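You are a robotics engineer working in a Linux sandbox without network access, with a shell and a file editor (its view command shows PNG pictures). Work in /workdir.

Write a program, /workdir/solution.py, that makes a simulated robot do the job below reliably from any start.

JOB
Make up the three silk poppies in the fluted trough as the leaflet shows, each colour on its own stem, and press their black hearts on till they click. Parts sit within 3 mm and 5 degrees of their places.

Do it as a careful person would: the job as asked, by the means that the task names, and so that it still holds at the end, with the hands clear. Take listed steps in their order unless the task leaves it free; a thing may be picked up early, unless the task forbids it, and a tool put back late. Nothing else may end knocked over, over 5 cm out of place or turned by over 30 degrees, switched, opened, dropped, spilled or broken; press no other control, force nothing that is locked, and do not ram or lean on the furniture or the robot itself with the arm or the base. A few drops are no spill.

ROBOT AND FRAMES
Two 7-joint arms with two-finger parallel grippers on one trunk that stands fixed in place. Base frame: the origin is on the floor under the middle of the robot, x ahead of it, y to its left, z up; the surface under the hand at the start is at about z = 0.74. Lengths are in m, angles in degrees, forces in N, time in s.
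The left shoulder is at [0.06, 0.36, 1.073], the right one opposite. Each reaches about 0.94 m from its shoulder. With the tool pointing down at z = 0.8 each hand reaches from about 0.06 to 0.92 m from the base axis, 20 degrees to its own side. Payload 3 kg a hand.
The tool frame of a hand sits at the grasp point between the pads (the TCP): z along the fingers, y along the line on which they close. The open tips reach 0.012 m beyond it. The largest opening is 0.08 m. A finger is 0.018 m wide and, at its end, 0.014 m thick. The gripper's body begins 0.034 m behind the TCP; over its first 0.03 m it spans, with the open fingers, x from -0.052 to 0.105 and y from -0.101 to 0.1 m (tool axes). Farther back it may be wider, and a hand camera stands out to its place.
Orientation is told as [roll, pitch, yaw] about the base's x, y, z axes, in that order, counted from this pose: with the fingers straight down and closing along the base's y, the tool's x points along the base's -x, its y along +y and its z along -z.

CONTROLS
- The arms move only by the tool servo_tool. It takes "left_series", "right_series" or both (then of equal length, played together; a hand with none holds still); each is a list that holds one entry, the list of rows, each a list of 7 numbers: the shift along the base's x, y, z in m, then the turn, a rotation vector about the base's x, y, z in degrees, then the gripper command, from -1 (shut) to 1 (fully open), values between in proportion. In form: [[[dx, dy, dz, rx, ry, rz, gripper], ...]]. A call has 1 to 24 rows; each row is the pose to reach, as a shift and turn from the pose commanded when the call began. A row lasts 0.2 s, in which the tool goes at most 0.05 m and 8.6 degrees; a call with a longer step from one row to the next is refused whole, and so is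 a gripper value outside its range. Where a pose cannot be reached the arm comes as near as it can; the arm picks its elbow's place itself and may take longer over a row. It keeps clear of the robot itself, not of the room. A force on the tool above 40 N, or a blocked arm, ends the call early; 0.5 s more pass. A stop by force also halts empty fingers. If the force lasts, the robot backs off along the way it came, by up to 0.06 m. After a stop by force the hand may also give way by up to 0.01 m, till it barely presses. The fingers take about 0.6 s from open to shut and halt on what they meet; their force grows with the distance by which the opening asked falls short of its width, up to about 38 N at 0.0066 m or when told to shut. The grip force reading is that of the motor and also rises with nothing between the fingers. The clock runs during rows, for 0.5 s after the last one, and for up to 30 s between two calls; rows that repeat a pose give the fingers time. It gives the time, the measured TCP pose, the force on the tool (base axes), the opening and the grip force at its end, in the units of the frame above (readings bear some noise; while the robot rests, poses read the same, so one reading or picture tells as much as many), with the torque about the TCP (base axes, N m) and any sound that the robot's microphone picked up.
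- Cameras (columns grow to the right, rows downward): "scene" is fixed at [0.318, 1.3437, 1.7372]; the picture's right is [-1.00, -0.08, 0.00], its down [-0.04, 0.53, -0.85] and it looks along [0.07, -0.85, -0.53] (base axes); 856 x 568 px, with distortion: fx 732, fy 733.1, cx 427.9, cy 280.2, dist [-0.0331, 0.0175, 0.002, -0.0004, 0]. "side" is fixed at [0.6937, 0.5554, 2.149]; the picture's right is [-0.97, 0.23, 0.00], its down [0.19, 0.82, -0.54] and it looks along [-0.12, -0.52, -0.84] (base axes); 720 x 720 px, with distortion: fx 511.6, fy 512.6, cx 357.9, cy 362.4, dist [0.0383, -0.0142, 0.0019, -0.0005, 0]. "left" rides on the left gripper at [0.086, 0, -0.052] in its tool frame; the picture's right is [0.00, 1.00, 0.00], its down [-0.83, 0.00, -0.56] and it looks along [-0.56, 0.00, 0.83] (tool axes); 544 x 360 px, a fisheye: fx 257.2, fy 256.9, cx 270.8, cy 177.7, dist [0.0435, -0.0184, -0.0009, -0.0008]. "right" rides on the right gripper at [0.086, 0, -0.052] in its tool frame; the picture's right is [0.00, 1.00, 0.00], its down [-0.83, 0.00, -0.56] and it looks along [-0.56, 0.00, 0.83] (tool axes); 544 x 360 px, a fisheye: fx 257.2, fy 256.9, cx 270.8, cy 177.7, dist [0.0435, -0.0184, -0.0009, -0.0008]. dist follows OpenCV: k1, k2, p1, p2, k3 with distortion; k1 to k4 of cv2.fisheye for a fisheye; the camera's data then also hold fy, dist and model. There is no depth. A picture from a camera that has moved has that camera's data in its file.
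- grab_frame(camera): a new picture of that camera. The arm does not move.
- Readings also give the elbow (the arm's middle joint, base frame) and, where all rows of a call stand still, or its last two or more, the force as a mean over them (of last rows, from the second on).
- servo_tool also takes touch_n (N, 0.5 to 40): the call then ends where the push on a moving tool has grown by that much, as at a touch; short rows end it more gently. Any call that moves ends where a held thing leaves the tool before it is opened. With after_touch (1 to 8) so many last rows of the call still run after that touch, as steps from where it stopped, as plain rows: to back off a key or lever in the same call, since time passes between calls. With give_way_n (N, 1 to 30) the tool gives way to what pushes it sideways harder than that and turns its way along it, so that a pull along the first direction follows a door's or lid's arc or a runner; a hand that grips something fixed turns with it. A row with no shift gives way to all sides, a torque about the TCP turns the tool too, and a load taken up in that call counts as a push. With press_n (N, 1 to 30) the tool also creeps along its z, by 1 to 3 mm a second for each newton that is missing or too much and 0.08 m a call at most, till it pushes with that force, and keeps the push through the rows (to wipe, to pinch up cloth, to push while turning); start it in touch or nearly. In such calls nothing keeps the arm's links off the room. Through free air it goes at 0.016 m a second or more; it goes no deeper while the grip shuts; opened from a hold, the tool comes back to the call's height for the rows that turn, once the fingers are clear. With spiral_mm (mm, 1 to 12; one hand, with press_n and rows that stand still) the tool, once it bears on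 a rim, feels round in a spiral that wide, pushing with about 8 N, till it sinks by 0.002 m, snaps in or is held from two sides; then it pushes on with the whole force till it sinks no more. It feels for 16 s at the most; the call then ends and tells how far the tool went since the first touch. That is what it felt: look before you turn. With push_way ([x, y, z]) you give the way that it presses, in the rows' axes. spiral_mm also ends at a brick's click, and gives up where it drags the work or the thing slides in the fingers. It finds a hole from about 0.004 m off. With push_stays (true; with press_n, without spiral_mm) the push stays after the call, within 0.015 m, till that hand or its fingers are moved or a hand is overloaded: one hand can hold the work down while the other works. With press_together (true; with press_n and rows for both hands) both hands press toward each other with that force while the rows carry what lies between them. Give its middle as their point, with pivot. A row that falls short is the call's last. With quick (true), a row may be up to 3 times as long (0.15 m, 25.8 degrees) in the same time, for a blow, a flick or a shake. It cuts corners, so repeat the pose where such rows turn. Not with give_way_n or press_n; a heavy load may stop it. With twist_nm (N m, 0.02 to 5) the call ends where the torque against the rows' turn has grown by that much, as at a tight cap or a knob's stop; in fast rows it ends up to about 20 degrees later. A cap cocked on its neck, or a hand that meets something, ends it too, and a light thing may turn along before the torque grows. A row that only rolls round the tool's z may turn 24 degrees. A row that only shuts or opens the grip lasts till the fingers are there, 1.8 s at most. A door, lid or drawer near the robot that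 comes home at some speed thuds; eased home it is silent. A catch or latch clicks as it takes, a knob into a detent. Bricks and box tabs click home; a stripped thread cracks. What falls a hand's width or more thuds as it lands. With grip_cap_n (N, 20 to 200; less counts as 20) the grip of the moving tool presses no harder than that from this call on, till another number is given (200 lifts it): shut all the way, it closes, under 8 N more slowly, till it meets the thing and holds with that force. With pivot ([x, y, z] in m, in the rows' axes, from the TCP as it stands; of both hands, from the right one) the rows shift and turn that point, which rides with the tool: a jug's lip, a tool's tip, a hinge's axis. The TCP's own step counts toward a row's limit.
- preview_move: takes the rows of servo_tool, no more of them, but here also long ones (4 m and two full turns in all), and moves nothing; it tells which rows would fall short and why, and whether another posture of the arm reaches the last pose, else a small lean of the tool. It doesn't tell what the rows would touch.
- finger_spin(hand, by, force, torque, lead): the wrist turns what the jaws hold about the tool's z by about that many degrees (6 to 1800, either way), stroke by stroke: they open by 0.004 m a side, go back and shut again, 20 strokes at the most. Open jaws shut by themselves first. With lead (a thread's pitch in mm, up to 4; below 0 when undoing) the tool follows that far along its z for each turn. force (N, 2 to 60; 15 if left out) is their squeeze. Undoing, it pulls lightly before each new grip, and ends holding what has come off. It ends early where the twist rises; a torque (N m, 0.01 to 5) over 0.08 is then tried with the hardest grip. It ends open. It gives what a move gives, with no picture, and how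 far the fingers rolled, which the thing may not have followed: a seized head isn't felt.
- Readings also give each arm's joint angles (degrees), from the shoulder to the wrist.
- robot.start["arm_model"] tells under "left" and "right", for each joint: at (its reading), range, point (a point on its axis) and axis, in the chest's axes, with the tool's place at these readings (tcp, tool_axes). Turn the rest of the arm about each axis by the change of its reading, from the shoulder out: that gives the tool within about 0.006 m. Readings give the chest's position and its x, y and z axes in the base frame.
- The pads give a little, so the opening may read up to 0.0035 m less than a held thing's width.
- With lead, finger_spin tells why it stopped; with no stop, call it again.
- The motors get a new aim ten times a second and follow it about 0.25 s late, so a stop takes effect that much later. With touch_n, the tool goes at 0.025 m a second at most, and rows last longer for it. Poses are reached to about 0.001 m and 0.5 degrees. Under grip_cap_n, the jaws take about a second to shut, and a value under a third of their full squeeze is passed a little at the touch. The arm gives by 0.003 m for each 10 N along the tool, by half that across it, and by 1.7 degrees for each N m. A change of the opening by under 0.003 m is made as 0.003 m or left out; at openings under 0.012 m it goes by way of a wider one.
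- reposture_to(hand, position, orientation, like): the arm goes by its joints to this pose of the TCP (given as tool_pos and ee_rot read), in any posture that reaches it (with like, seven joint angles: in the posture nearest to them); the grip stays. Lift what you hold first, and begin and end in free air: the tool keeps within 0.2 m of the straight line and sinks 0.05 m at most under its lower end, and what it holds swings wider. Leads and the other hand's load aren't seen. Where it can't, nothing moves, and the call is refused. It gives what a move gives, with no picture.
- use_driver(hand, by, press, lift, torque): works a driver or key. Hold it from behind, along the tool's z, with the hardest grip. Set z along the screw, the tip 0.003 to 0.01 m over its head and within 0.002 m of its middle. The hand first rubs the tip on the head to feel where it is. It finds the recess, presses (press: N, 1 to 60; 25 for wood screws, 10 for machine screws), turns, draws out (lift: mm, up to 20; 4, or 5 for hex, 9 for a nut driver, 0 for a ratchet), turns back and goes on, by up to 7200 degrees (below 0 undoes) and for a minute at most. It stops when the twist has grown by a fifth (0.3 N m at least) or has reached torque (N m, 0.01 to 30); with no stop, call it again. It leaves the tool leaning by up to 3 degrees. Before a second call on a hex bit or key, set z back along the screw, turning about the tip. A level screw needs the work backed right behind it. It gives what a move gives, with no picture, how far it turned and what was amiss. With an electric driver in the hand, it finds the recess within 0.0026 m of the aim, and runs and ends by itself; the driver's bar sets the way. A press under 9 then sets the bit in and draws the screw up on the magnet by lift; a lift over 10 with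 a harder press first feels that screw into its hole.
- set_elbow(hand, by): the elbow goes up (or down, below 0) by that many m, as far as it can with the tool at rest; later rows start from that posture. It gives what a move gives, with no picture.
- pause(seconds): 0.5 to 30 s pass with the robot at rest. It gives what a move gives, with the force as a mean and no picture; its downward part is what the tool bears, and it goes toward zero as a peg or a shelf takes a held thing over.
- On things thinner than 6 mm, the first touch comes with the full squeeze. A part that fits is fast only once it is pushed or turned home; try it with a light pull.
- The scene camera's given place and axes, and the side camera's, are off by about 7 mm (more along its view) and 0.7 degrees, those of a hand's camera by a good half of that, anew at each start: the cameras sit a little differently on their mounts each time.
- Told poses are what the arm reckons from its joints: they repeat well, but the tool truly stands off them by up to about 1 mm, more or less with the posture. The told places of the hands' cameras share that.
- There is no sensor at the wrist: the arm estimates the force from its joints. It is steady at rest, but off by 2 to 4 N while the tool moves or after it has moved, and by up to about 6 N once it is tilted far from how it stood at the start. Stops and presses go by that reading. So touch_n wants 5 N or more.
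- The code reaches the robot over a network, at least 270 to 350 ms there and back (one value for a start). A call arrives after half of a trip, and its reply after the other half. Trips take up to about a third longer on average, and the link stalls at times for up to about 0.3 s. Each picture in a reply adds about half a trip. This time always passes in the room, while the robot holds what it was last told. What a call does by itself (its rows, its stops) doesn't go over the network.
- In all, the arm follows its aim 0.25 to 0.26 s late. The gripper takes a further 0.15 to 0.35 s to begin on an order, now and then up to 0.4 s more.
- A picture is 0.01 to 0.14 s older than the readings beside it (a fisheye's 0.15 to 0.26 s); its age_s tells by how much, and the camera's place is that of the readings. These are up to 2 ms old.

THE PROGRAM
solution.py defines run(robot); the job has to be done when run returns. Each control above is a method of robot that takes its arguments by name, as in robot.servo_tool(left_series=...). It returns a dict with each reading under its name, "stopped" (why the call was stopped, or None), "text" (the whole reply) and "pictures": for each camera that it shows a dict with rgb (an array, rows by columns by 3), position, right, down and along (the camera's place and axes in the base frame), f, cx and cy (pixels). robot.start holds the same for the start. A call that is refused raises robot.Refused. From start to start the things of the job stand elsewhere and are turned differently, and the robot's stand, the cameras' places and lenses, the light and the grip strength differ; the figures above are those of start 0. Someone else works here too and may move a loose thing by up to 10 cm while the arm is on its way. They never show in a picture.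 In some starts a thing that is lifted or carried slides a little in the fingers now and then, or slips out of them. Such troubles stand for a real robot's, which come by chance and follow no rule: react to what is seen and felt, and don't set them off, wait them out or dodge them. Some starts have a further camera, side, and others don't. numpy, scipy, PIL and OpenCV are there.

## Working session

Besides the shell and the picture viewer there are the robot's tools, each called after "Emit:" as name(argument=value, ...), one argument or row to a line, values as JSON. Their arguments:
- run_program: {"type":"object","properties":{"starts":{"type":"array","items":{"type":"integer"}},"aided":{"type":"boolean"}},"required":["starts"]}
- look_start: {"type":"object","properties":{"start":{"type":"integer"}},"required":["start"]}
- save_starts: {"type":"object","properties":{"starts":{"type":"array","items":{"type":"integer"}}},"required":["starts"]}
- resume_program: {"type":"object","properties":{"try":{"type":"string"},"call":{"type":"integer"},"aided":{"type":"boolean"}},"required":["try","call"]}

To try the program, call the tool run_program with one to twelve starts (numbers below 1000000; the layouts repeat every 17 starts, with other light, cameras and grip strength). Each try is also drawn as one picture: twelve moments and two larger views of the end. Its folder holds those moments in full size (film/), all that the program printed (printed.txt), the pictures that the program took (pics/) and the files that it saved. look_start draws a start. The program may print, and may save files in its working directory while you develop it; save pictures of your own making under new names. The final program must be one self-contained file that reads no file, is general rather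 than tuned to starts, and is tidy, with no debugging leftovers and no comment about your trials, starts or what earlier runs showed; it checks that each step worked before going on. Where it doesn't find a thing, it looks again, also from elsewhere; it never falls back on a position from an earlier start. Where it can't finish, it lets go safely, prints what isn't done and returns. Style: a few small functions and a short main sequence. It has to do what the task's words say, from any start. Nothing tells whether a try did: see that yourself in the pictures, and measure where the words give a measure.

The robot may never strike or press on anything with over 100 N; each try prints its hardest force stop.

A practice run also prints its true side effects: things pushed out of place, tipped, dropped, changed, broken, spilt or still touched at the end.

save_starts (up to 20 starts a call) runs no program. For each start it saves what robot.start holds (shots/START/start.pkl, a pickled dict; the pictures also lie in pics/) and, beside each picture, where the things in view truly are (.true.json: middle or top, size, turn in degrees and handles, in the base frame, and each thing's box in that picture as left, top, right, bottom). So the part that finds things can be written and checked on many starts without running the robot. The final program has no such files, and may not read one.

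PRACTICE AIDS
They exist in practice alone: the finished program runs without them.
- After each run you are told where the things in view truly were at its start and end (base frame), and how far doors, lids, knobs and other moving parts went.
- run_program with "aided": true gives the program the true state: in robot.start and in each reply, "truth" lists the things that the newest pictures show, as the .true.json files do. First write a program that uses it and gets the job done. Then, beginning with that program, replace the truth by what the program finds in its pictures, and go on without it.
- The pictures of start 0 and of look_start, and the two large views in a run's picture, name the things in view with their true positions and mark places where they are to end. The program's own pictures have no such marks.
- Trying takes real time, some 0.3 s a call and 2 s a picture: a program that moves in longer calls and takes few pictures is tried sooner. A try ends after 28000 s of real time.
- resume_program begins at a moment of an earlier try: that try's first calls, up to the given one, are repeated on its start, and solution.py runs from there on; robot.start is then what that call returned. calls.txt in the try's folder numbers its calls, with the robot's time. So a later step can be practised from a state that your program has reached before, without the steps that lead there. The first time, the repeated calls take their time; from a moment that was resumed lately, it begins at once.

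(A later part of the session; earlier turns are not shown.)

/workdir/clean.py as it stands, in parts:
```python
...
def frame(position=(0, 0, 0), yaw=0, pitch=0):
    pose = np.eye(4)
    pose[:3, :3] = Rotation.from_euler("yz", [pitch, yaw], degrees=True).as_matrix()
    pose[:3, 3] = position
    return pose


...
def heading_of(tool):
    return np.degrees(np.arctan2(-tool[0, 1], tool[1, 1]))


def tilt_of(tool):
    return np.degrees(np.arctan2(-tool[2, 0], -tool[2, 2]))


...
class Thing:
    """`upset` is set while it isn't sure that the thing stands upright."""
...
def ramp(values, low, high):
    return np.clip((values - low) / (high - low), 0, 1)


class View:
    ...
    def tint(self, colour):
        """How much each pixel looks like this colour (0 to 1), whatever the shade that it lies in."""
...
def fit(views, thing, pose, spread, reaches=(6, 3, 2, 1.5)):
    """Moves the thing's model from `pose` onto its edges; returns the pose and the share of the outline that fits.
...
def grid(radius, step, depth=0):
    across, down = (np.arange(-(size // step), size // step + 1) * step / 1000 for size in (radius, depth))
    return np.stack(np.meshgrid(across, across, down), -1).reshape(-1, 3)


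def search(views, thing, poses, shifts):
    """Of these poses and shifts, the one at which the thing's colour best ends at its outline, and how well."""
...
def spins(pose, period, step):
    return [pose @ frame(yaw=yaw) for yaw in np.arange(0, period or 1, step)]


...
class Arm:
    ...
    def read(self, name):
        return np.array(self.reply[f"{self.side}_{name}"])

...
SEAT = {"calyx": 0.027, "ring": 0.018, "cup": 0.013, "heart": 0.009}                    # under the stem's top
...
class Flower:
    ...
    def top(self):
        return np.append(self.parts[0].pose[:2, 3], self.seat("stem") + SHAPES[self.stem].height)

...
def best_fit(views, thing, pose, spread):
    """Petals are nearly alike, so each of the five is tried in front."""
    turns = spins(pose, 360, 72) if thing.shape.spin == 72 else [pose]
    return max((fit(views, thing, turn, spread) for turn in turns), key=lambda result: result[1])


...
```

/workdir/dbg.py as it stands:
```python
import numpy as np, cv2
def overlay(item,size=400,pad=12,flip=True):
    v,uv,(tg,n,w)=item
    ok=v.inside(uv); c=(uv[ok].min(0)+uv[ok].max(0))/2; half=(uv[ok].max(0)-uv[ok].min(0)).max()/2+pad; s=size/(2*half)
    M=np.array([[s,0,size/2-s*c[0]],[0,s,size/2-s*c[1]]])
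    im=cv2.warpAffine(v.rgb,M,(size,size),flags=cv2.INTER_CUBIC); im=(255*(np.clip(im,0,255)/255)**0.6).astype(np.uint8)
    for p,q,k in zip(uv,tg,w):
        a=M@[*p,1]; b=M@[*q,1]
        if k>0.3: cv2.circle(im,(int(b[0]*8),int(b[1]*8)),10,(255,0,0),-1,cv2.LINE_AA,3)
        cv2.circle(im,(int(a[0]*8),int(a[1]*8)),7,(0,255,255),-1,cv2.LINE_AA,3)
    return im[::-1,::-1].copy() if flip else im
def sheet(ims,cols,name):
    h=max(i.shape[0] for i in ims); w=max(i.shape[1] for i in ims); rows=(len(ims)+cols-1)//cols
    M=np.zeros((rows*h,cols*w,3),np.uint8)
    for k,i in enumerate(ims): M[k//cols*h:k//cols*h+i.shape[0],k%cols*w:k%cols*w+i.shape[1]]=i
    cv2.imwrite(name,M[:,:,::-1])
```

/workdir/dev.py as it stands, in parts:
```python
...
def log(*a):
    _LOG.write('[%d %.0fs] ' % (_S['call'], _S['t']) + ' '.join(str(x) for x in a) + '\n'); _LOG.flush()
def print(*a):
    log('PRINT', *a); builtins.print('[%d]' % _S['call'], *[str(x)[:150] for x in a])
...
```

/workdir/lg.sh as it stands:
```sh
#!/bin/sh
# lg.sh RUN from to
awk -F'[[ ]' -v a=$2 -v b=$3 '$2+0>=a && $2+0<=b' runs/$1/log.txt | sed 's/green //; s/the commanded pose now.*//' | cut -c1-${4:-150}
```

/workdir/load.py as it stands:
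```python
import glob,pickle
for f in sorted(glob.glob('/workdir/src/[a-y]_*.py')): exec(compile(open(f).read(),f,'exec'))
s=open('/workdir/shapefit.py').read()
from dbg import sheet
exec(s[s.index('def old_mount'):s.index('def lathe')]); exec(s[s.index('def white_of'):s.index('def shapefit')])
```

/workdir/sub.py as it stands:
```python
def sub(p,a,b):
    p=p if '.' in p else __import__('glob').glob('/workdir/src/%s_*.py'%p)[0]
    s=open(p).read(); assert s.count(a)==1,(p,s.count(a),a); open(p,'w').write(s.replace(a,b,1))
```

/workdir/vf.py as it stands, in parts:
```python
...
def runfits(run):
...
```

```bash
cd /workdir && COLS=4 SZ=380 python3 vf.py 034_start17 301 && grep -n "def show" -A14 shapefit.py load.py | head -40
```

```text
shapefit.py:20:def show(v,shape,pose,colour,size=300,reach=1.5,pad=10):
shapefit.py-21-    uv,n,_=outline(v,shape,pose); off,w=edges(v,colour,uv,n,reach); ok=v.sees(uv)>0
shapefit.py-22-    if not ok.any(): ok[:]=True
shapefit.py-23-    c=(uv[ok].min(0)+uv[ok].max(0))/2; half=(uv[ok].max(0)-uv[ok].min(0)).max()/2+pad; s=size/(2*half)
shapefit.py-24-    M=np.array([[-s,0,size/2+s*c[0]],[0,-s,size/2+s*c[1]]])
shapefit.py-25-    im=cv2.warpAffine(v.rgb,M,(size,size),flags=cv2.INTER_CUBIC); im=(255*(np.clip(im,0,255)/255)**0.6).astype(np.uint8)
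shapefit.py-26-    for p,q,k,o in zip(uv,uv+off[:,None]*n,w,ok):
shapefit.py-27-        a=M@[*p,1]; b=M@[*q,1]
shapefit.py-28-        if k>0.2: cv2.circle(im,(int(b[0]*8),int(b[1]*8)),9,(255,255,0),-1,cv2.LINE_AA,3)
shapefit.py-29-        cv2.circle(im,(int(a[0]*8),int(a[1]*8)),6,(0,255,255) if o else (255,0,255),-1,cv2.LINE_AA,3)
shapefit.py-30-    return im
shapefit.py-31-def shapefit(views,colour,build,x0,sd,pose,reaches,reg=None,viewsd=0.15):
shapefit.py-32-    """build(x)->shape ; per-view image shifts are free to viewsd px"""
shapefit.py-33-    x=x0=np.array(x0,float); sd=np.array(sd,float); n=len(x); nv=len(views); y=np.zeros(2*nv)
shapefit.py-34-    for reach in reaches:
```

View /workdir/v/o.png

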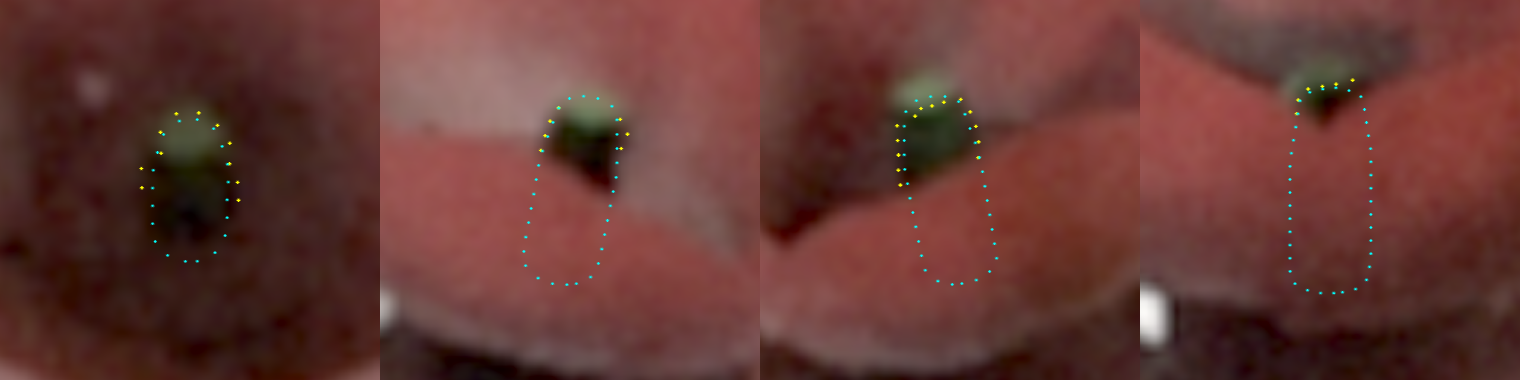

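```bash
cd /workdir && cat > t23.py <<'E'
from vf import *
import re
for run in sys.argv[1:]:
    F,name=runfits(run); L=open('/workdir/runs/'+run+'/log.txt').read().split('\n')
    pecks=[(int(re.match(r'\[(\d+)',l)[1]),l) for l in L if 'PECK' in l]; seen=set()
    for i,f in enumerate(F):
        if f['kind'] in('tip for cup','tip for heart') and len(f['views'])==4:
            views=f['get'](); top=f['out']; z=min((0.954,0.924,0.894),key=lambda z:abs(z-top[2,3])); col={0.954:'cream',0.924:'blue',0.894:'red'}[z]
            k='ring' if 'cup' in f['kind'] else 'cup'
            pk=[l for c,l in pecks if f['call']<c<f['call']+30][:1]; pk=pk[0].split(' ',6)[-1].split(' ',1)[-1][-10:] if pk else '-'
            if not pk!='-' and (k,col) in seen: continue
            seen.add((k,col))
            th=Thing(k,col,frame((*top[:2,3],z-SEAT[k])))
            p,_=search(views,th,spins(th.pose,72,6),grid(2,1,2)); p,sh=best_fit(views,th,p,(3,3,3,1,1,6))
            H=frame(yaw=heading_of(views[0].tool))[:3,:3]
            c=p[:3,3]+p[:3,2]*SEAT[k]
            print(run[-8:],f['call'],k,col,'t%.0f'%tilt_of(views[0].tool),'tip %.2f z%.1f'%(f['share'],1000*(top[2,3]-z)),'part %.2f'%sh,'part-tip',np.round(1000*H.T@(c-top[:3,3]),1),pk,flush=True)
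E
export OMP_NUM_THREADS=1; (python3 t23.py 034_start17 034_start22 034_start27 034_start31 034_start33 > o1.txt 2>&1 & python3 t23.py 028_start205 028_start206 028_start208 028_start210 028_start215 028_start219 > o2.txt 2>&1; wait); cat o1.txt o2.txt | sort -k3,4 -s | cut -c6-
```

```text
t17 560 cup blue t15 tip 0.37 z0.2 part 0.34 part-tip [ 0.3  0.3 -0. ] (0, 0)
t22 698 cup blue t10 tip 0.56 z-1.1 part 0.36 part-tip [0.3 0.  0.2] (0, 0)
t27 513 cup blue t15 tip 0.45 z0.4 part 0.37 part-tip [ 0.7  0.5 -0.6] (0, 0)
t31 471 cup blue t15 tip 0.54 z-0.1 part 0.37 part-tip [ 0.2  0.2 -0.3] None
t31 488 cup blue t15 tip 0.47 z-0.2 part 0.37 part-tip [ 0.5 -0.  -0.5] (0, 0)
t33 507 cup blue t15 tip 0.46 z0.6 part 0.36 part-tip [ 0.5  0.5 -0.5] (0, 0)
205 539 cup blue t15 tip 0.43 z-0.9 part 0.35 part-tip [-0.6  0.1  0.4] (-1.2, 0)
206 627 cup blue t15 tip 0.39 z-0.3 part 0.32 part-tip [-0.1 -0.2  0.2] (0, 0)
208 530 cup blue t15 tip 0.26 z0.2 part 0.34 part-tip [ 0.3  0.6 -0.6] (0, 0)
210 626 cup blue t15 tip 0.47 z-0.4 part 0.30 part-tip [ 0.4  0.2 -0.1] (0, 0)
215 464 cup blue t15 tip 0.46 z-0.1 part 0.33 part-tip [ 0.4  0.8 -0.4] (1.2, 0)
219 495 cup blue t15 tip 0.44 z-0.2 part 0.37 part-tip [ 0.7  0.2 -0. ] (0, 0)
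t17 630 cup cream t15 tip 0.55 z-0.7 part 0.31 part-tip [-0.2  0.1  0.5] (0, 0)
t22 752 cup cream t15 tip 0.54 z1.9 part 0.34 part-tip [ 0.3  0.1 -1.9] (0, 0)
t27 568 cup cream t16 tip 0.43 z-1.7 part 0.41 part-tip [ 0.3 -0.   1. ] (-1.2, 0)
t31 686 cup cream t15 tip 0.53 z-0.5 part 0.31 part-tip [0.7 0.1 0.2] (0, 0)
t33 561 cup cream t15 tip 0.48 z1.2 part 0.31 part-tip [ 0.8  0.3 -1.9] (0, 0)
205 586 cup cream t20 tip 0.24 z-1.4 part 0.42 part-tip [1.  0.1 1.5] (0, 0)
205 602 cup cream t20 tip 0.40 z-0.3 part 0.37 part-tip [0.  0.2 0.1] (0, 0)
206 670 cup cream t15 tip 0.57 z0.4 part 0.37 part-tip [0.4 0.5 0.2] (1.2, 0)
208 586 cup cream t15 tip 0.39 z2.2 part 0.36 part-tip [ 0.8  0.4 -2.8] (0, 0)
210 703 cup cream t15 tip 0.39 z0.8 part 0.32 part-tip [ 1. -0. -1.] (0, 0)
215 509 cup cream t16 tip 0.50 z-0.1 part 0.35 part-tip [-0.5  0.2  0.3] (0, 0)
219 537 cup cream t15 tip 0.52 z-0.1 part 0.39 part-tip [ 0.4  0.  -0.1] (0, 0)
t17 687 cup red t30 tip 0.24 z-1.5 part 0.30 part-tip [-0.2  0.1  1.1] -
t22 888 cup red t30 tip 0.31 z-0.5 part 0.37 part-tip [-0.5  0.1  0. ] (0, 0)
t27 692 cup red t15 tip 0.30 z0.8 part 0.35 part-tip [ 0.1  0.4 -1.3] (0, 0)
t31 738 cup red t15 tip 0.41 z-1.2 part 0.38 part-tip [-0.7  0.1  0.6] (0, 0)
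t33 617 cup red t15 tip 0.70 z-0.6 part 0.37 part-tip [-0.3 -0.1  0.5] (0, 0)
205 657 cup red t15 tip 0.51 z-0.7 part 0.32 part-tip [-0.5  0.2  0.4] (-1.2, 0)
206 717 cup red t15 tip 0.47 z0.4 part 0.34 part-tip [ 0.2 -0.   0.3] (1.2, 0)
210 746 cup red t15 tip 0.36 z-1.0 part 0.34 part-tip [-0.5  0.1  1. ] (0, 0)
215 549 cup red t15 tip 0.25 z-1.6 part 0.34 part-tip [-0.6  0.3  1.7] (0, 0)
219 593 cup red t15 tip 0.27 z-2.8 part 0.32 part-tip [-1.2  0.1  2.7] (-1.2, 0)
t17 461 ring blue t15 tip 0.92 z-0.4 part 0.82 part-tip [ 0.2 -0.1  1.4] (0, 0)
t22 588 ring blue t15 tip 0.84 z-0.1 part 0.80 part-tip [-0.3 -0.1  1.7] (0, 0)
t27 428 ring blue t15 tip 0.86 z-1.4 part 0.77 part-tip [-0.4  0.1  1.6] (0, 0)
t31 384 ring blue t20 tip 0.80 z-0.3 part 0.67 part-tip [ 1.2 -0.3  0.6] (0, 0)
t33 395 ring blue t15 tip 0.79 z-0.1 part 0.83 part-tip [ 0.3 -0.4  1. ] (0, 0)
205 439 ring blue t10 tip 0.88 z-0.4 part 0.90 part-tip [0.4 0.3 1.1] (0, 0)
206 530 ring blue t15 tip 0.75 z-0.4 part 0.80 part-tip [ 0.5 -0.1  1.3] (0, 0)
208 423 ring blue t15 tip 0.86 z-0.2 part 0.71 part-tip [ 0.1 -0.   1.5] (0, 0)
210 503 ring blue t15 tip 0.71 z-2.0 part 0.67 part-tip [-0.8  0.2  2.8] (-1.2, 0)
215 384 ring blue t15 tip 0.83 z-0.9 part 0.80 part-tip [ 0.6 -0.4  1.2] (0, 0)
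219 376 ring blue t15 tip 0.85 z-0.6 part 0.82 part-tip [ 0.2 -0.2  1.4] (1.2, 0)
t17 487 ring cream t15 tip 0.91 z0.6 part 0.81 part-tip [ 0.5 -0.2  1.2] None
t17 504 ring cream t15 tip 0.94 z-0.1 part 0.77 part-tip [ 0.3 -0.3  1.2] (1.2, 0)
t22 614 ring cream t15 tip 0.93 z-0.5 part 0.78 part-tip [ 0.4 -0.3  1.2] (0, 0)
t27 456 ring cream t25 tip 0.91 z-0.1 part 0.61 part-tip [ 0.5 -0.1  1. ] (1.2, 0)
t31 410 ring cream t15 tip 0.95 z-1.2 part 0.85 part-tip [ 0.5 -0.   1.4] (0, 0)
t33 421 ring cream t15 tip 0.85 z-0.7 part 0.80 part-tip [-0.6 -0.1  1.9] (0, 0)
205 465 ring cream t15 tip 0.87 z-1.6 part 0.69 part-tip [ 0.2 -0.2  1.2] (0, 0)
206 556 ring cream t15 tip 0.88 z-0.1 part 0.78 part-tip [0.3 0.1 1.5] (0, 0)
208 449 ring cream t15 tip 0.80 z-0.4 part 0.85 part-tip [-0.3 -0.3  1.5] (0, 0)
210 555 ring cream t15 tip 0.89 z-1.0 part 0.73 part-tip [-0.2 -0.   1.9] (0, 0)
215 410 ring cream t15 tip 0.89 z-1.5 part 0.89 part-tip [-0.7  0.1  2.1] (0, 0)
219 405 ring cream t15 tip 0.97 z-0.4 part 0.77 part-tip [ 0.5 -0.1  1.5] None
219 422 ring cream t13 tip 0.95 z-0.4 part 0.80 part-tip [ 0.3 -0.   1.6] (2.4, 0)
t17 534 ring red t20 tip 0.86 z-0.1 part 0.84 part-tip [ 0.1 -0.1  1.5] (0, 0)
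t22 671 ring red t20 tip 0.91 z-0.9 part 0.84 part-tip [ 0.5 -0.   1.1] (0, 0)
t27 487 ring red t20 tip 0.65 z-0.7 part 0.79 part-tip [0.2 0.1 1.7] (0, 0)
t31 436 ring red t25 tip 0.69 z-0.6 part 0.81 part-tip [ 0.6 -0.3  1.1] (-1.2, 0)
t33 447 ring red t20 tip 0.94 z0.1 part 0.79 part-tip [-0.5 -0.2  1.4] -
t33 480 ring red t16 tip 0.94 z-0.6 part 0.83 part-tip [-0.1 -0.4  1.5] (0, 0)
205 492 ring red t30 tip 0.77 z-0.2 part 0.71 part-tip [1.2 0.  0.5] (0, 0)
206 599 ring red t20 tip 0.91 z-0.2 part 0.76 part-tip [-0.8  0.1  1.8] (0, 0)
208 504 ring red t20 tip 0.79 z-0.3 part 0.82 part-tip [-0.  -0.2  1.6] (0, 0)
210 599 ring red t20 tip 0.87 z-0.4 part 0.78 part-tip [ 0.6 -0.1  1.6] (0, 0)
215 436 ring red t20 tip 0.84 z-0.8 part 0.77 part-tip [0.4 0.1 1.1] (0, 0)
219 469 ring red t20 tip 0.57 z-1.1 part 0.65 part-tip [0.3 0.2 1.5] (0, 0)
```

```bash
cd /workdir && cat > t24.py <<'E'
from vf import *
res={}
for run in "034_start17 034_start22 034_start27 034_start31 034_start33 028_start205 028_start206 028_start210 028_start215 028_start219".split():
    F,name=runfits(run); seen=set()
    for i,f in enumerate(F):
        if f['kind'] in('tip for cup','tip for heart') and len(f['views'])==4 and f['colour']=='yellow' and f['kind'] not in seen:
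            seen.add(f['kind']); views=f['get'](); out=''
            for v in views:
                v.tint('red'); shade=np.log((cv2.GaussianBlur(v.rgb,(0,0),0.9)+4)/(v.white+4)).astype(np.float32); red,blue=shade[...,0]-shade[...,1],shade[...,2]-shade[...,1]
                v.tints['nr']=ramp(red,0.35,-0.05); v.tints['nr2']=ramp(red+0.5*blue,0.3,-0.15)
            H=frame(yaw=heading_of(views[0].tool))[:3,:3]
            for col in ('yellow','green','nr','nr2'):
                th=Thing(f['kind'],col,frame((*(f['out'][:2,3]+0.002),0.894)))
                pose,_=search(views,th,[th.pose],grid(13,1.3)); pose,sc=search(views,th,[pose],grid(4,1,3)); p,sh=fit(views,th,pose,(3,3,3,0,0,0))
                d=1000*H.T@(p-f['out'])[:3,3]; z=1000*(p[2,3]-0.894); out+=' | %s %.2f %.2f (%4.1f %4.1f z%4.1f)'%(col[:3],sc,sh,d[0],d[1],z)
            print(run[-3:],f['kind'][8:],out,flush=True)
E
OMP_NUM_THREADS=1 python3 t24.py | sort -k2,2 -s
```

```text
t17 cup  | yel 0.47 0.87 ( 0.0  0.0 z-0.1) | gre 0.55 0.85 ( 0.0  0.0 z-0.2) | nr 0.63 0.90 ( 0.0  0.0 z-0.2) | nr2 0.84 0.92 (-0.0  0.0 z-0.1)
t22 cup  | yel 0.65 0.90 (-0.0  0.0 z-0.9) | gre 0.59 0.90 (-0.0  0.0 z-0.9) | nr 0.65 0.90 ( 0.0  0.0 z-0.9) | nr2 0.82 0.92 ( 0.0 -0.0 z-0.9)
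t27 cup  | yel 0.26 0.64 (-0.0 -0.0 z-0.7) | gre 0.41 0.69 (-0.1  0.0 z-0.7) | nr 0.50 0.84 ( 0.0 -0.0 z-0.7) | nr2 0.67 0.85 ( 0.0 -0.0 z-0.7)
t31 cup  | yel 0.29 0.68 ( 0.0  0.0 z-0.6) | gre 0.58 0.78 (-0.0 -0.0 z-0.7) | nr 0.67 0.82 ( 0.0 -0.1 z-0.7) | nr2 0.81 0.85 (-0.0 -0.1 z-0.7)
t33 cup  | yel 0.77 0.96 (-0.0  0.0 z 0.1) | gre 0.82 0.92 ( 0.1  0.0 z 0.0) | nr 0.81 0.92 ( 0.1  0.0 z 0.1) | nr2 0.93 0.95 ( 0.0  0.0 z 0.1)
205 cup  | yel 0.45 0.75 ( 0.0  0.0 z-0.3) | gre 0.49 0.68 ( 0.3  0.1 z-0.4) | nr 0.52 0.74 ( 0.1  0.0 z-0.2) | nr2 0.70 0.77 (-0.0 -0.0 z-0.2)
206 cup  | yel 0.50 0.91 (-0.0 -0.0 z-0.1) | gre 0.57 0.89 ( 0.0 -0.0 z-0.2) | nr 0.61 0.91 ( 0.0 -0.0 z-0.1) | nr2 0.79 0.92 ( 0.0 -0.0 z-0.2)
210 cup  | yel 0.36 0.87 ( 0.0  0.0 z-0.4) | gre 0.33 0.62 ( 0.3  0.1 z-0.7) | nr 0.40 0.74 ( 0.1 -0.0 z-0.5) | nr2 0.60 0.84 ( 0.0 -0.0 z-0.4)
215 cup  | yel 0.62 0.83 ( 0.0 -0.0 z-0.8) | gre 0.50 0.78 ( 0.1 -0.0 z-0.8) | nr 0.54 0.83 ( 0.1 -0.0 z-0.9) | nr2 0.76 0.84 ( 0.0 -0.0 z-0.8)
219 cup  | yel 0.33 0.54 ( 0.0 -0.0 z-1.1) | gre 0.53 0.69 ( 0.1  0.0 z-1.2) | nr 0.63 0.72 ( 0.0  0.1 z-1.0) | nr2 0.78 0.79 ( 0.0  0.1 z-1.0)
t17 heart  | yel 0.14 0.23 (-0.1 -0.0 z-1.4) | gre 0.15 0.20 (-0.4  0.0 z-0.2) | nr 0.20 0.26 (-0.5 -0.0 z 0.1) | nr2 0.26 0.31 (-0.5 -0.1 z-0.0)
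t22 heart  | yel 0.23 0.29 (-0.1  0.1 z-0.5) | gre 0.21 0.29 ( 0.0  0.0 z-0.4) | nr 0.21 0.26 (-0.1 -0.0 z-0.3) | nr2 0.28 0.29 (-0.0  0.0 z-0.5)
t27 heart  | yel 0.18 0.32 (-0.1  0.0 z 0.9) | gre 0.35 0.36 (-1.4  0.5 z 5.2) | nr 0.44 0.36 (-1.4  0.5 z 0.3) | nr2 0.51 0.44 (-1.4  0.5 z 0.3)
t31 heart  | yel 0.13 0.48 ( 0.2  0.0 z-1.1) | gre 0.31 0.42 ( 0.1 -0.0 z-1.4) | nr 0.39 0.50 (-0.0 -0.0 z-1.3) | nr2 0.45 0.58 ( 0.1 -0.0 z-1.3)
t33 heart  | yel 0.48 0.69 ( 0.0  0.0 z-0.6) | gre 0.42 0.57 ( 0.0  0.1 z-0.6) | nr 0.42 0.57 ( 0.1  0.0 z-0.6) | nr2 0.52 0.62 (-0.0  0.0 z-0.5)
205 heart  | yel 0.26 0.52 (-0.0  0.0 z-0.7) | gre 0.34 0.46 (-0.3  0.1 z-0.4) | nr 0.39 0.47 (-0.5  0.3 z-0.3) | nr2 0.51 0.51 (-0.3  0.3 z-0.4)
206 heart  | yel 0.24 0.47 ( 0.1 -0.0 z 0.2) | gre 0.39 0.53 (-0.1 -0.0 z 0.5) | nr 0.46 0.63 (-0.1  0.0 z 0.5) | nr2 0.52 0.60 (-0.1  0.0 z 0.5)
210 heart  | yel 0.19 0.38 (-0.0  0.0 z-1.0) | gre 0.23 0.40 (-0.3  0.2 z-0.4) | nr 0.29 0.47 (-0.2  0.2 z-0.6) | nr2 0.39 0.52 (-0.2  0.2 z-0.7)
215 heart  | yel 0.16 0.24 ( 0.4 -0.1 z-2.6) | gre 0.24 0.41 ( 0.2  0.1 z 0.0) | nr 0.35 0.47 ( 0.0  0.1 z 0.1) | nr2 0.43 0.44 (-0.6  0.1 z 0.3)
219 heart  | yel 0.19 0.26 (-0.0 -0.0 z-2.9) | gre 0.40 0.50 (-1.3 -0.2 z-0.1) | nr 0.47 0.53 (-1.3 -0.2 z-0.0) | nr2 0.58 0.66 (-1.1 -0.1 z-0.1)
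```

```bash
cd /workdir && python3 - <<'E'
from sub import sub
sub('c','''            self.tints["deep green"]''','''            self.tints["not red"] = ramp(red + 0.5 * blue, 0.3, -0.15)
            self.tints["deep green"]''')
sub('h','"yellow" if in_red else','"not red" if in_red else')
sub('h','0.3 if "stem" in kind else 3, 0.25)[:2, 3]','0.3 if "stem" in kind else 3, 0.18)[:2, 3]')
E
./lg.sh 034_start31 530 680 150 | grep -v "SURVEY\|lag\|elbow\|crown"; ./lg.sh 034_start31 255 290 110 | grep -v "lag\|elbow\|crown"; python3 vf.py 034_start31 list | grep check_seat | grep leaves
```

```text
[530 946s]   PRESS True [4.0, -0.6, 0.0] h34 t0
[536 952s]   LEAN blue poppy [7.5, 2.6]
[546 968s]   PRESS True [7.5, 2.6, 0.0] h38 t0
[552 974s]   LEAN blue poppy [1.9, -0.5]
[554 978s]   SEAT leaves dz 0.2 share 0.81 yaw err 11.3
[559 995s]   PUSH blue poppy -11.3
[565 1005s]   LEAN blue poppy [1.8, -0.4]
[567 1009s]   SEAT leaves dz 0.1 share 0.80 yaw err 9.7
[572 1026s]   PUSH blue poppy -17.5
[578 1036s]   LEAN blue poppy [1.7, -0.8]
[580 1040s]   SEAT leaves dz 0.7 share 0.83 yaw err 5.1
[585 1058s]   PUSH blue poppy -9.2
[591 1067s]   LEAN blue poppy [2.1, -0.8]
[593 1071s]   SEAT leaves dz 0.8 share 0.80 yaw err 5.1
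[598 1088s]   PUSH blue poppy -9.2
[604 1098s]   LEAN blue poppy [2.2, -0.6]
[606 1102s]   SEAT leaves dz 0.8 share 0.79 yaw err 5.1
[611 1120s]   PUSH blue poppy -9.3
[617 1130s]   LEAN blue poppy [2.0, -0.8]
[619 1134s]   SEAT leaves dz 0.0 share 0.80 yaw err 4.9
[624 1151s]   PUSH blue poppy -8.7
[630 1161s]   LEAN blue poppy [1.5, -0.7]
[633 1167s]   SEAT leaves dz 0.9 share 0.80 yaw err 5.1
[638 1184s]   PUSH blue poppy -9.2
[644 1194s]   LEAN blue poppy [1.6, -0.8]
[646 1198s]   SEAT leaves dz 1.1 share 0.80 yaw err 5.5
[651 1215s]   PUSH blue poppy -9.9
[657 1226s]   LEAN blue poppy [1.8, -0.6]
[659 1230s]   SEAT leaves dz 1.2 share 0.78 yaw err 4.8
[665 1249s]   PUSH blue poppy -8.6
[665 1249s] PRINT Not done: the blue poppy is not quite straight.
[665 1249s] PICK black heart left [621.1, 178.2, 739.9] y-0.9 l0.0 h-21 t15 room 24 score 26.4
[673 1277s]   locate black heart 3 [620.1, 179.4, 740.1] y-0.9 l0.0 d [-1.0, 1.2, 0.2] share 0.90
[677 1282s]   grip black heart 1 [-0.3, 0.0, -28.0] rot[0.3, -0.0, 20.0] d [0.0, -0.1, -0.3] share 0.96 gap 13.5 sag -0.5
[678 1284s]  DROP [705.1, -70.6, 949.5] y-13.7 l0.0 h-34 t15 room 24
[256 451s]   grip calyx 3 [-0.3, -0.0, -17.4] rot[-0.3, 0.1, 96.0] d [-0.0, -0.1, -0.0] share 0.98 gap 16.5 sa
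[256 451s]   locate deep tip for calyx 3 [744.0, 31.8, 892.8] y0.0 l0.0 d [1.3, -1.2, -1.2] share 0.88
[258 454s]   grip calyx 4 [-0.3, -0.0, -17.4] rot[-0.4, 0.2, 96.0] d [-0.0, -0.0, 0.0] share 1.01 gap 16.5 sag
[258 454s]   locate deep tip for calyx 4 [744.0, 31.8, 892.9] y0.0 l0.0 d [1.4, -1.2, -1.1] share 0.89
[261 458s]   PECK calyx (0, 0)
[265 464s]   SEAT calyx dz -2.1 share 0.86 yaw err 0.0
[265 464s] PICK blue ring right [857.7, -151.5, 740.2] y-6.4 l0.0 h74 t20 room -99 score 1.2
[265 464s] SLIDE [-20.0, -20.0, 0.0] (np.float64(4.586607717643993), 'left', (np.float64(-101.70848197980712),
[267 481s]   locate foam 1 [725.7, -49.2, 740.0] y-101.6 l0.0 d [-1.1, 3.0, 0.0] share 0.76
[272 493s] PRINT the ring of the blue poppy: the trough was in the way and has been slid aside
[286 513s] SURVEY trough [706.9, -72.2, 740.0] y-101.7 l0.0 | blue ring [857.7, -151.6, 740.0] y-5.7 l0.0; cre
[286 513s] PICK blue ring right [857.7, -151.6, 740.0] y-5.7 l0.0 h66 t20 room 7 score 10.7
52 124 check_seat leaves [124] 0.78
64 151 check_seat leaves [151] 0.77
76 177 check_seat leaves [177] 0.8
77 186 check_seat leaves [186] 0.8
255 554 check_seat leaves [554] 0.81
257 567 check_seat leaves [567] 0.8
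259 580 check_seat leaves [580] 0.83
261 593 check_seat leaves [593] 0.8
263 606 check_seat leaves [606] 0.79
265 619 check_seat leaves [619] 0.8
267 633 check_seat leaves [633] 0.8
269 646 check_seat leaves [646] 0.8
271 659 check_seat leaves [659] 0.78
285 719 check_seat leaves [719] 0.7
299 772 check_seat leaves [772] 0.86
304 828 check_seat leaves [828] 0.8
311 917 check_seat leaves [917] 0.74
313 925 check_seat leaves [925] 0.8
```

```bash
cd /workdir && ./lg.sh 034_start22 150 500 135 | grep -v "lag\|elbow\|crown\|calyx" | cut -c1-135 | head -90
```

```text
[150 265s]   grip leaves 3 [-0.2, -0.1, -20.0] rot[0.4, -0.2, 0.1] d [0.0, 0.1, -0.1] share 0.65 gap 14.3 sag 0.2
[150 265s]   locate deep tip for leaves 3 [721.4, -39.1, 953.1] y0.0 l0.0 d [0.8, -0.9, -0.9] share 0.87
[152 267s]   grip leaves 4 [-0.3, -0.1, -20.0] rot[0.4, 0.0, 0.2] d [0.0, 0.0, -0.0] share 0.62 gap 14.3 sag 0.2
[152 267s]   locate deep tip for leaves 4 [721.3, -39.1, 953.3] y0.0 l0.0 d [0.7, -0.9, -0.7] share 0.88
[155 272s]   PECK leaves (0, 0)
[156 274s]    ! None ['heard: thud'] [1.3, -1.1, 2.0] [0.7, 0.4, 1.0]
[159 280s]   SEAT leaves dz -0.5 share 0.81 yaw err -0.4
[159 280s] PICK leaves left [808.9, 83.7, 740.1] y111.1 l0.0 h55 t5 room 1 score 2.1
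[159 280s] SLIDE [0.0, -40.0, 0.0] (np.float64(4.694412554894724), 'left', (np.float64(-86.41981851897015), np.float64(29.9999999999999
[161 301s]   locate foam 1 [720.7, -37.2, 740.0] y-86.4 l0.0 d [-1.1, -0.2, 0.0] share 0.83
[164 310s] PRINT the leaves of the red poppy: the left arm fell short
[168 319s] PRINT the leaves of the red poppy: the left arm fell short
[181 334s] PICK leaves left [808.6, 83.8, 739.7] y111.2 l0.0 h-93 t15 room 14 score 15.8
[188 360s]   locate leaves 3 [808.2, 81.6, 740.2] y111.8 l0.0 d [-0.3, -2.3, 0.5] share 0.91
[192 366s]   grip leaves 1 [-0.5, -0.0, -19.9] rot[-0.2, 0.5, -158.2] d [-0.1, -0.0, -0.3] share 0.48 gap 13.5 sag 0.2
[193 368s]  DROP [715.8, 12.0, 874.0] y118.9 l0.0 h-83 t16 room 22
[199 375s]   grip leaves 3 [-0.3, -0.1, -20.3] rot[-0.6, 0.2, -162.1] d [-0.1, -0.0, -0.4] share 0.57 gap 13.5 sag -0.1
[199 375s]   locate deep tip for leaves 3 [716.0, 10.9, 893.1] y0.0 l0.0 d [0.2, -1.1, -0.9] share 0.83
[201 378s]   grip leaves 4 [-0.5, -0.1, -20.4] rot[-0.8, 0.6, -162.9] d [-0.1, -0.1, -0.1] share 0.60 gap 13.5 sag -0.1
[201 378s]   locate deep tip for leaves 4 [716.1, 11.0, 893.2] y0.0 l0.0 d [0.2, -1.0, -0.8] share 0.77
[204 383s]   PECK leaves (0, 0)
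[208 390s]   SEAT leaves dz -1.6 share 0.86 yaw err 7.2
[216 405s]   TWIST short stem -7.2 h-63 t0
[218 408s]   SEAT leaves dz -2.0 share 0.85 yaw err 0.3
[230 441s]  DROP [726.9, -157.7, 900.0] y-22.1 l0.0 h30 t15 room 24
[257 490s]  DROP [721.2, -72.5, 930.0] y-18.1 l0.0 h-34 t15 room 24
[283 535s]  DROP [715.8, 12.0, 870.0] y-62.1 l0.0 h-42 t10 room 23
[304 563s] PICK blue ring right [871.7, -189.8, 740.1] y26.2 l0.0 h70 t30 room 0 score 1.2
[304 563s] SLIDE [-40.0, 0.0, 0.0] (np.float64(4.611391770222808), 'left', (np.float64(-86.06778627289589), np.float64(43.9999999999999
[306 580s]   locate foam 1 [721.3, -71.9, 740.0] y-86.3 l0.0 d [-1.1, -0.4, -0.0] share 0.75
[311 592s] PRINT the ring of the blue poppy: the trough was in the way and has been slid aside
[325 612s] SURVEY trough [696.9, -71.6, 740.0] y-80.3 l0.0 | blue ring [872.7, -189.9, 740.0] y25.8 l0.0; cream ring [852.8, -418.9, 74
[325 612s] PICK blue ring right [872.7, -189.9, 740.0] y25.8 l0.0 h62 t20 room 0 score 1.6
[325 612s] SLIDE [-20.0, 0.0, 0.0] (np.float64(4.621255348852681), 'left', (np.float64(-80.2650916289989), np.float64(43.99999999999999
[327 632s]   locate foam 1 [695.6, -71.6, 740.0] y-80.1 l0.0 d [-1.3, -0.0, 0.0] share 0.86
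[332 643s] PRINT the ring of the blue poppy: the trough was in the way and has been slid aside
[347 663s] SURVEY trough [686.8, -69.5, 740.0] y-76.9 l0.0 | blue ring [871.7, -190.1, 740.3] y26.0 l0.0; cream ring [852.1, -418.8, 73
[347 663s] PICK blue ring right [871.7, -190.1, 740.3] y26.0 l0.0 h-102 t-40 room -99 score 1.5
[347 663s] SLIDE [-20.0, 0.0, 0.0] (np.float64(4.627087705912747), 'left', (np.float64(-76.92141561062444), np.float64(43.9999999999999
[351 688s]   locate foam 1 [685.0, -70.0, 740.0] y-76.8 l0.0 d [-1.8, -0.4, 0.0] share 0.87
[356 700s] PRINT the ring of the blue poppy: the trough was in the way and has been slid aside
[373 725s] SURVEY trough [675.3, -68.3, 740.0] y-73.6 l0.0 | blue ring [872.3, -189.9, 739.9] y26.4 l0.0; cream ring [852.3, -418.8, 73
[373 725s] PICK blue ring right [872.3, -189.9, 739.9] y26.4 l0.0 h54 t20 room 3 score 5.3
[379 750s]   locate blue ring 3 [873.6, -191.9, 740.9] y27.0 l0.0 d [1.3, -2.0, 1.0] share 0.83
[383 756s]   grip blue ring 1 [-0.2, -0.6, -16.6] rot[-0.2, -0.1, -26.2] d [0.0, -0.5, -0.2] share 0.56 gap 55.4 sag -0.2
[384 758s]  DROP [698.2, -151.5, 908.0] y70.4 l0.0 h97 t20 room 21
[390 766s]   grip blue ring 3 [-0.2, -0.4, -17.0] rot[-0.1, -0.3, -26.7] d [0.0, 0.2, -0.5] share 0.60 gap 55.4 sag 0.7
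[390 766s]   locate deep tip for ring 3 [697.1, -151.0, 923.6] y0.0 l0.0 d [-1.1, 0.5, -0.4] share 0.79
[392 769s]   grip blue ring 4 [-0.2, -0.4, -17.0] rot[-0.1, -0.2, -26.9] d [0.0, 0.0, -0.0] share 0.62 gap 55.4 sag 0.7
[392 769s]   locate deep tip for ring 4 [697.1, -151.0, 923.5] y0.0 l0.0 d [-1.1, 0.6, -0.5] share 0.75
[395 774s]   PECK blue ring (0, 0)
[399 780s]   SEAT blue ring dz -0.3 share 0.77 yaw err 0.6
[399 780s] PICK cream ring right [852.3, -418.8, 739.8] y51.4 l0.0 h-21 t15 room 24 score 26.0
[405 797s]   locate cream ring 3 [852.7, -421.6, 740.7] y-18.6 l0.0 d [0.4, -2.9, 0.9] share 0.87
[409 805s]   grip cream ring 1 [-0.6, 0.7, -16.6] rot[-0.5, 0.2, 0.3] d [-0.0, 0.7, 0.3] share 0.72 gap 54.1 sag 0.7
[410 807s]  DROP [674.3, -69.6, 938.0] y70.4 l0.0 h70 t15 room 23
[416 815s]   grip cream ring 3 [-0.6, 0.7, -17.3] rot[-0.5, 0.0, 0.5] d [0.0, 0.1, -0.6] share 0.45 gap 54.1 sag 0.9
[416 815s]   locate deep tip for ring 3 [672.4, -68.5, 953.0] y0.0 l0.0 d [-1.9, 1.1, -1.0] share 0.79
[418 818s]   grip cream ring 4 [-0.5, 0.8, -17.3] rot[-0.5, -0.1, 0.4] d [0.0, 0.0, -0.0] share 0.47 gap 54.1 sag 0.9
[418 818s]   locate deep tip for ring 4 [672.4, -68.6, 953.3] y0.0 l0.0 d [-1.9, 1.0, -0.7] share 0.79
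[421 823s]   PECK cream ring (0, 0)
[425 828s]   SEAT cream ring dz -0.4 share 0.81 yaw err 1.8
[425 828s] PICK red ring right [816.2, -310.1, 739.7] y-3.4 l0.0 h69 t20 room 21 score 22.1
[432 847s]   locate red ring 3 [814.4, -311.8, 741.0] y-75.2 l0.0 d [-1.8, -1.6, 1.3] share 0.88
[436 852s]   grip red ring 1 [0.1, -0.1, -16.8] rot[-0.3, -0.1, -143.8] d [-0.0, -0.1, -0.4] share 0.67 gap 53.8 sag 0.9
[437 854s]  DROP [650.8, 11.8, 878.0] y142.4 l0.0 h-74 t20 room 18
[444 866s]   grip red ring 3 [0.2, -0.1, -17.0] rot[-0.3, -0.6, -143.8] d [0.0, 0.0, -0.2] share 0.67 gap 53.8 sag 0.6
[444 866s]   locate deep tip for ring 3 [649.0, 10.9, 893.0] y0.0 l0.0 d [-1.8, -0.9, -1.0] share 0.81
[446 868s]   grip red ring 4 [-0.0, -0.2, -17.0] rot[-0.3, -0.0, -143.7] d [0.0, -0.1, -0.0] share 0.72 gap 53.8 sag 0.6
[446 868s]   locate deep tip for ring 4 [649.0, 10.8, 893.0] y0.0 l0.0 d [-1.9, -1.0, -1.0] share 0.76
[446 868s] PRINT the ring of the red poppy: the red ring sits too badly in the fingers
[455 884s] SURVEY trough [675.3, -68.3, 740.0] y-73.6 l0.0 | red ring [814.4, -311.8, 740.0] y-75.2 l0.0; blue cup [700.3, -341.7, 739.
[455 884s]  DROP [770.0, -260.0, 740.0] y-60.0 l0.0 h84 t20 room 21
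[457 895s]   grip red ring 1 [0.0, -0.2, -17.0] rot[-0.3, -0.1, -143.5] d [0.0, -0.0, -0.1] share 0.77 gap 53.8 sag 0.6
[460 901s] PICK red ring right [770.0, -260.0, 740.5] y-60.0 l0.0 h84 t25 room 21 score 22.7
[466 914s]   locate red ring 3 [770.2, -258.1, 739.1] y-60.2 l0.0 d [0.2, 1.9, -1.4] share 0.74
[470 919s]   grip red ring 1 [-0.5, -0.1, -17.1] rot[-0.1, -0.2, -144.4] d [0.0, -0.1, 0.9] share 0.70 gap 53.8 sag 0.6
[471 921s]  DROP [650.8, 11.8, 878.0] y142.4 l0.0 h-73 t25 room 20
[479 935s]   grip red ring 3 [-1.0, -0.2, -17.2] rot[-0.5, -1.5, -143.7] d [-0.4, -0.1, -0.1] share 0.74 gap 53.8 sag -0.0
[479 935s]   locate deep tip for ring 3 [648.9, 10.9, 893.3] y0.0 l0.0 d [-1.9, -0.9, -0.7] share 0.80
[479 935s] PRINT the ring of the red poppy: the red ring sits too badly in the fingers
[487 950s] SURVEY trough [675.3, -68.3, 740.0] y-73.6 l0.0 | red ring [770.2, -258.1, 740.0] y-60.2 l0.0; blue cup [700.3, -341.7, 739.
[487 950s]  DROP [770.0, -260.0, 740.0] y-60.0 l0.0 h84 t23 room 21
[490 964s]   grip red ring 1 [-1.3, -0.2, -17.3] rot[-0.7, -0.4, -143.7] d [-0.0, 0.0, -0.1] share 0.83 gap 53.8 sag -0.0
[493 971s] PICK red ring right [770.0, -260.0, 740.5] y-60.0 l0.0 h84 t25 room 21 score 22.7
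[499 983s]   locate red ring 3 [770.1, -261.0, 740.9] y-60.0 l0.0 d [0.1, -1.0, 0.4] share 0.82
```

```bash
cd /workdir && ./lg.sh 034_start30 135 335 330 | grep -v "lag\|elbow\|crown" | sed 's/SURVEY trough[^|]*|/SURVEY/; s/; green calyx.*//' | cut -c1-200 | head -60; python3 vf.py 034_start30 list | awk '$2>=170 && $2<=240'
```

```text
[139 249s]   locate leaves 3 [838.9, 368.3, 740.1] y4.4 l0.0 d [1.5, -1.0, 0.4] share 0.79
[143 257s]   grip leaves 1 [-0.2, -0.4, -20.2] rot[-0.2, 0.0, 36.8] d [-0.0, -0.4, -0.7] share 0.42 gap 13.5 sag -0.6
[144 259s]  DROP [760.0, 290.0, 740.0] y28.0 l0.0 h-9 t15 room 24
[146 263s]   grip leaves 1 [-0.9, -0.4, -19.5] rot[-0.3, 1.5, 21.2] d [-0.8, 0.0, 0.7] share 0.76 gap 13.5 sag -0.6
[149 270s] PICK leaves left [760.0, 290.0, 740.5] y28.0 l0.0 h28 t15 room 23 score 25.4
[155 282s]   locate leaves 3 [760.5, 290.3, 740.2] y28.8 l0.0 d [0.5, 0.3, -0.3] share 0.82
[159 288s]   grip leaves 1 [-0.3, -0.1, -19.2] rot[-0.2, -0.1, 0.8] d [0.0, -0.1, 0.4] share 0.78 gap 14.4 sag -0.6
[160 291s]  DROP [756.4, -39.9, 934.0] y-69.1 l0.0 h-70 t15 room 23
[161 294s]    ! stopped in row 9 (left hand): the held thing left the tool; the commanded pose is now the measured one ['heard: thud'] [0.8, 0.1, 0.1] [1.8, -0.2, -0.1]
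[161 294s] PRINT the leaves of the cream poppy: the left arm stopped: stopped in row 9 (left hand): the held thing left the tool; the commanded pose is now the measured one
[175 314s] SURVEY leaves [840.9, 88.4, 740.0] y85.3 l0.0 A0; green leaves [704.7, 233.8, 739.0] y-41.6 l0.0 A2
[181 341s]  EXAMINE leaves [842.6, 87.1, 739.9] y87.1 l0.0 0
[188 356s]  EXAMINE leaves [706.1, 232.8, 738.5] y-41.9 l0.0 2
[188 356s] RIGHT leaves left [706.1, 232.8, 738.5] y-41.9 l0.0 h-42 t-37 room 9 score 10.1
[194 367s]   locate leaves 3 [705.3, 233.3, 738.5] y-42.0 l0.0 d [-0.8, 0.5, 0.1] share 0.79
[198 374s]  DROP [630.0, -60.0, 740.0] y-36.0 l0.0 h-36 t33 room 18
[209 409s]  EXAMINE leaves [620.7, -53.3, 740.5] y-35.5 l0.0 1
[209 409s] RIGHT leaves right [620.7, -53.3, 740.5] y-35.5 l0.0 h-36 t-49 room 0 score 1.0
[209 409s] PRINT the leaves of the cream poppy: there is no room to take the leaves to its place
[224 463s] SURVEY leaves [841.8, 87.6, 739.9] y86.6 l0.0 A0; green leaves [622.2, -53.1, 739.1] y-34.4 l0.0 A1
[231 490s]  EXAMINE leaves [842.7, 86.8, 739.6] y86.9 l0.0 0
[238 505s]  EXAMINE leaves [622.0, -53.9, 739.6] y-35.0 l0.0 1
[238 505s] RIGHT leaves right [622.0, -53.9, 739.6] y-35.0 l0.0 h-35 t-49 room 0 score 1.0
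[238 505s] PRINT the leaves of the cream poppy: there is no room to take the leaves to its place
[252 555s] SURVEY leaves [621.9, -53.5, 739.3] y-34.5 l0.0 A1; green leaves [1052.3, -307.9, 740.0] y-121.7 l0.0 A2
[259 581s]  EXAMINE leaves [622.3, -53.8, 739.3] y-34.8 l0.0 1
[259 581s] RIGHT leaves right [622.3, -53.8, 739.3] y-34.8 l0.0 h-35 t-49 room 0 score 1.0
[259 581s] PRINT the leaves of the cream poppy: there is no room to take the leaves to its place
[272 630s] SURVEY leaves [840.7, 88.4, 739.9] y83.8 l0.0 A0; green leaves [622.0, -53.0, 739.2] y-34.5 l0.0 A1
[279 656s]  EXAMINE leaves [842.7, 86.9, 740.0] y87.3 l0.0 0
[287 674s]  EXAMINE leaves [622.1, -53.8, 739.6] y-34.8 l0.0 1
[287 674s] RIGHT leaves right [622.1, -53.8, 739.6] y-34.8 l0.0 h-35 t-49 room 0 score 1.0
[287 674s] PRINT the leaves of the cream poppy: there is no room to take the leaves to its place
[302 726s] SURVEY leaves [841.7, 88.0, 739.9] y87.4 l0.0 A0; green leaves [621.9, -52.8, 739.4] y-34.8 l0.0 A1
[309 752s]  EXAMINE leaves [842.6, 86.9, 740.7] y87.0 l0.0 0
[316 768s]  EXAMINE leaves [622.1, -54.4, 739.3] y-34.8 l0.0 1
[316 768s] RIGHT leaves right [622.1, -54.4, 739.3] y-34.8 l0.0 h-35 t-49 room 0 score 1.0
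[316 768s] PRINT the leaves of the cream poppy: there is no room to take the leaves to its place
[330 818s] SURVEY leaves [1047.8, -295.2, 740.0] y57.9 l0.0 A2; green leaves [622.0, -53.2, 739.1] y-34.6 l0.0 A1
[331 833s] PRINT the leaves of the cream poppy: the left hand has no clear way
63 181 lay_over leaves [177, 179, 181] 0.92
64 181 lay_over leaves [177, 179, 181] 0.21
65 181 lay_over leaves [177, 179, 181] 0.35
66 188 lay_over leaves [184, 186, 188] 0.18
67 188 lay_over leaves [184, 186, 188] 0.18
68 188 lay_over leaves [184, 186, 188] 0.73
69 194 locate leaves [190, 192, 194] 0.79
70 209 lay_over leaves [205, 207, 209] 0.08
71 209 lay_over leaves [205, 207, 209] 0.59
72 209 lay_over leaves [205, 207, 209] 0.13
73 231 lay_over leaves [227, 229, 231] 0.91
74 231 lay_over leaves [227, 229, 231] 0.19
75 231 lay_over leaves [227, 229, 231] 0.32
76 238 lay_over leaves [234, 236, 238] 0.25
77 238 lay_over leaves [234, 236, 238] 0.63
78 238 lay_over leaves [234, 236, 238] 0.14
```

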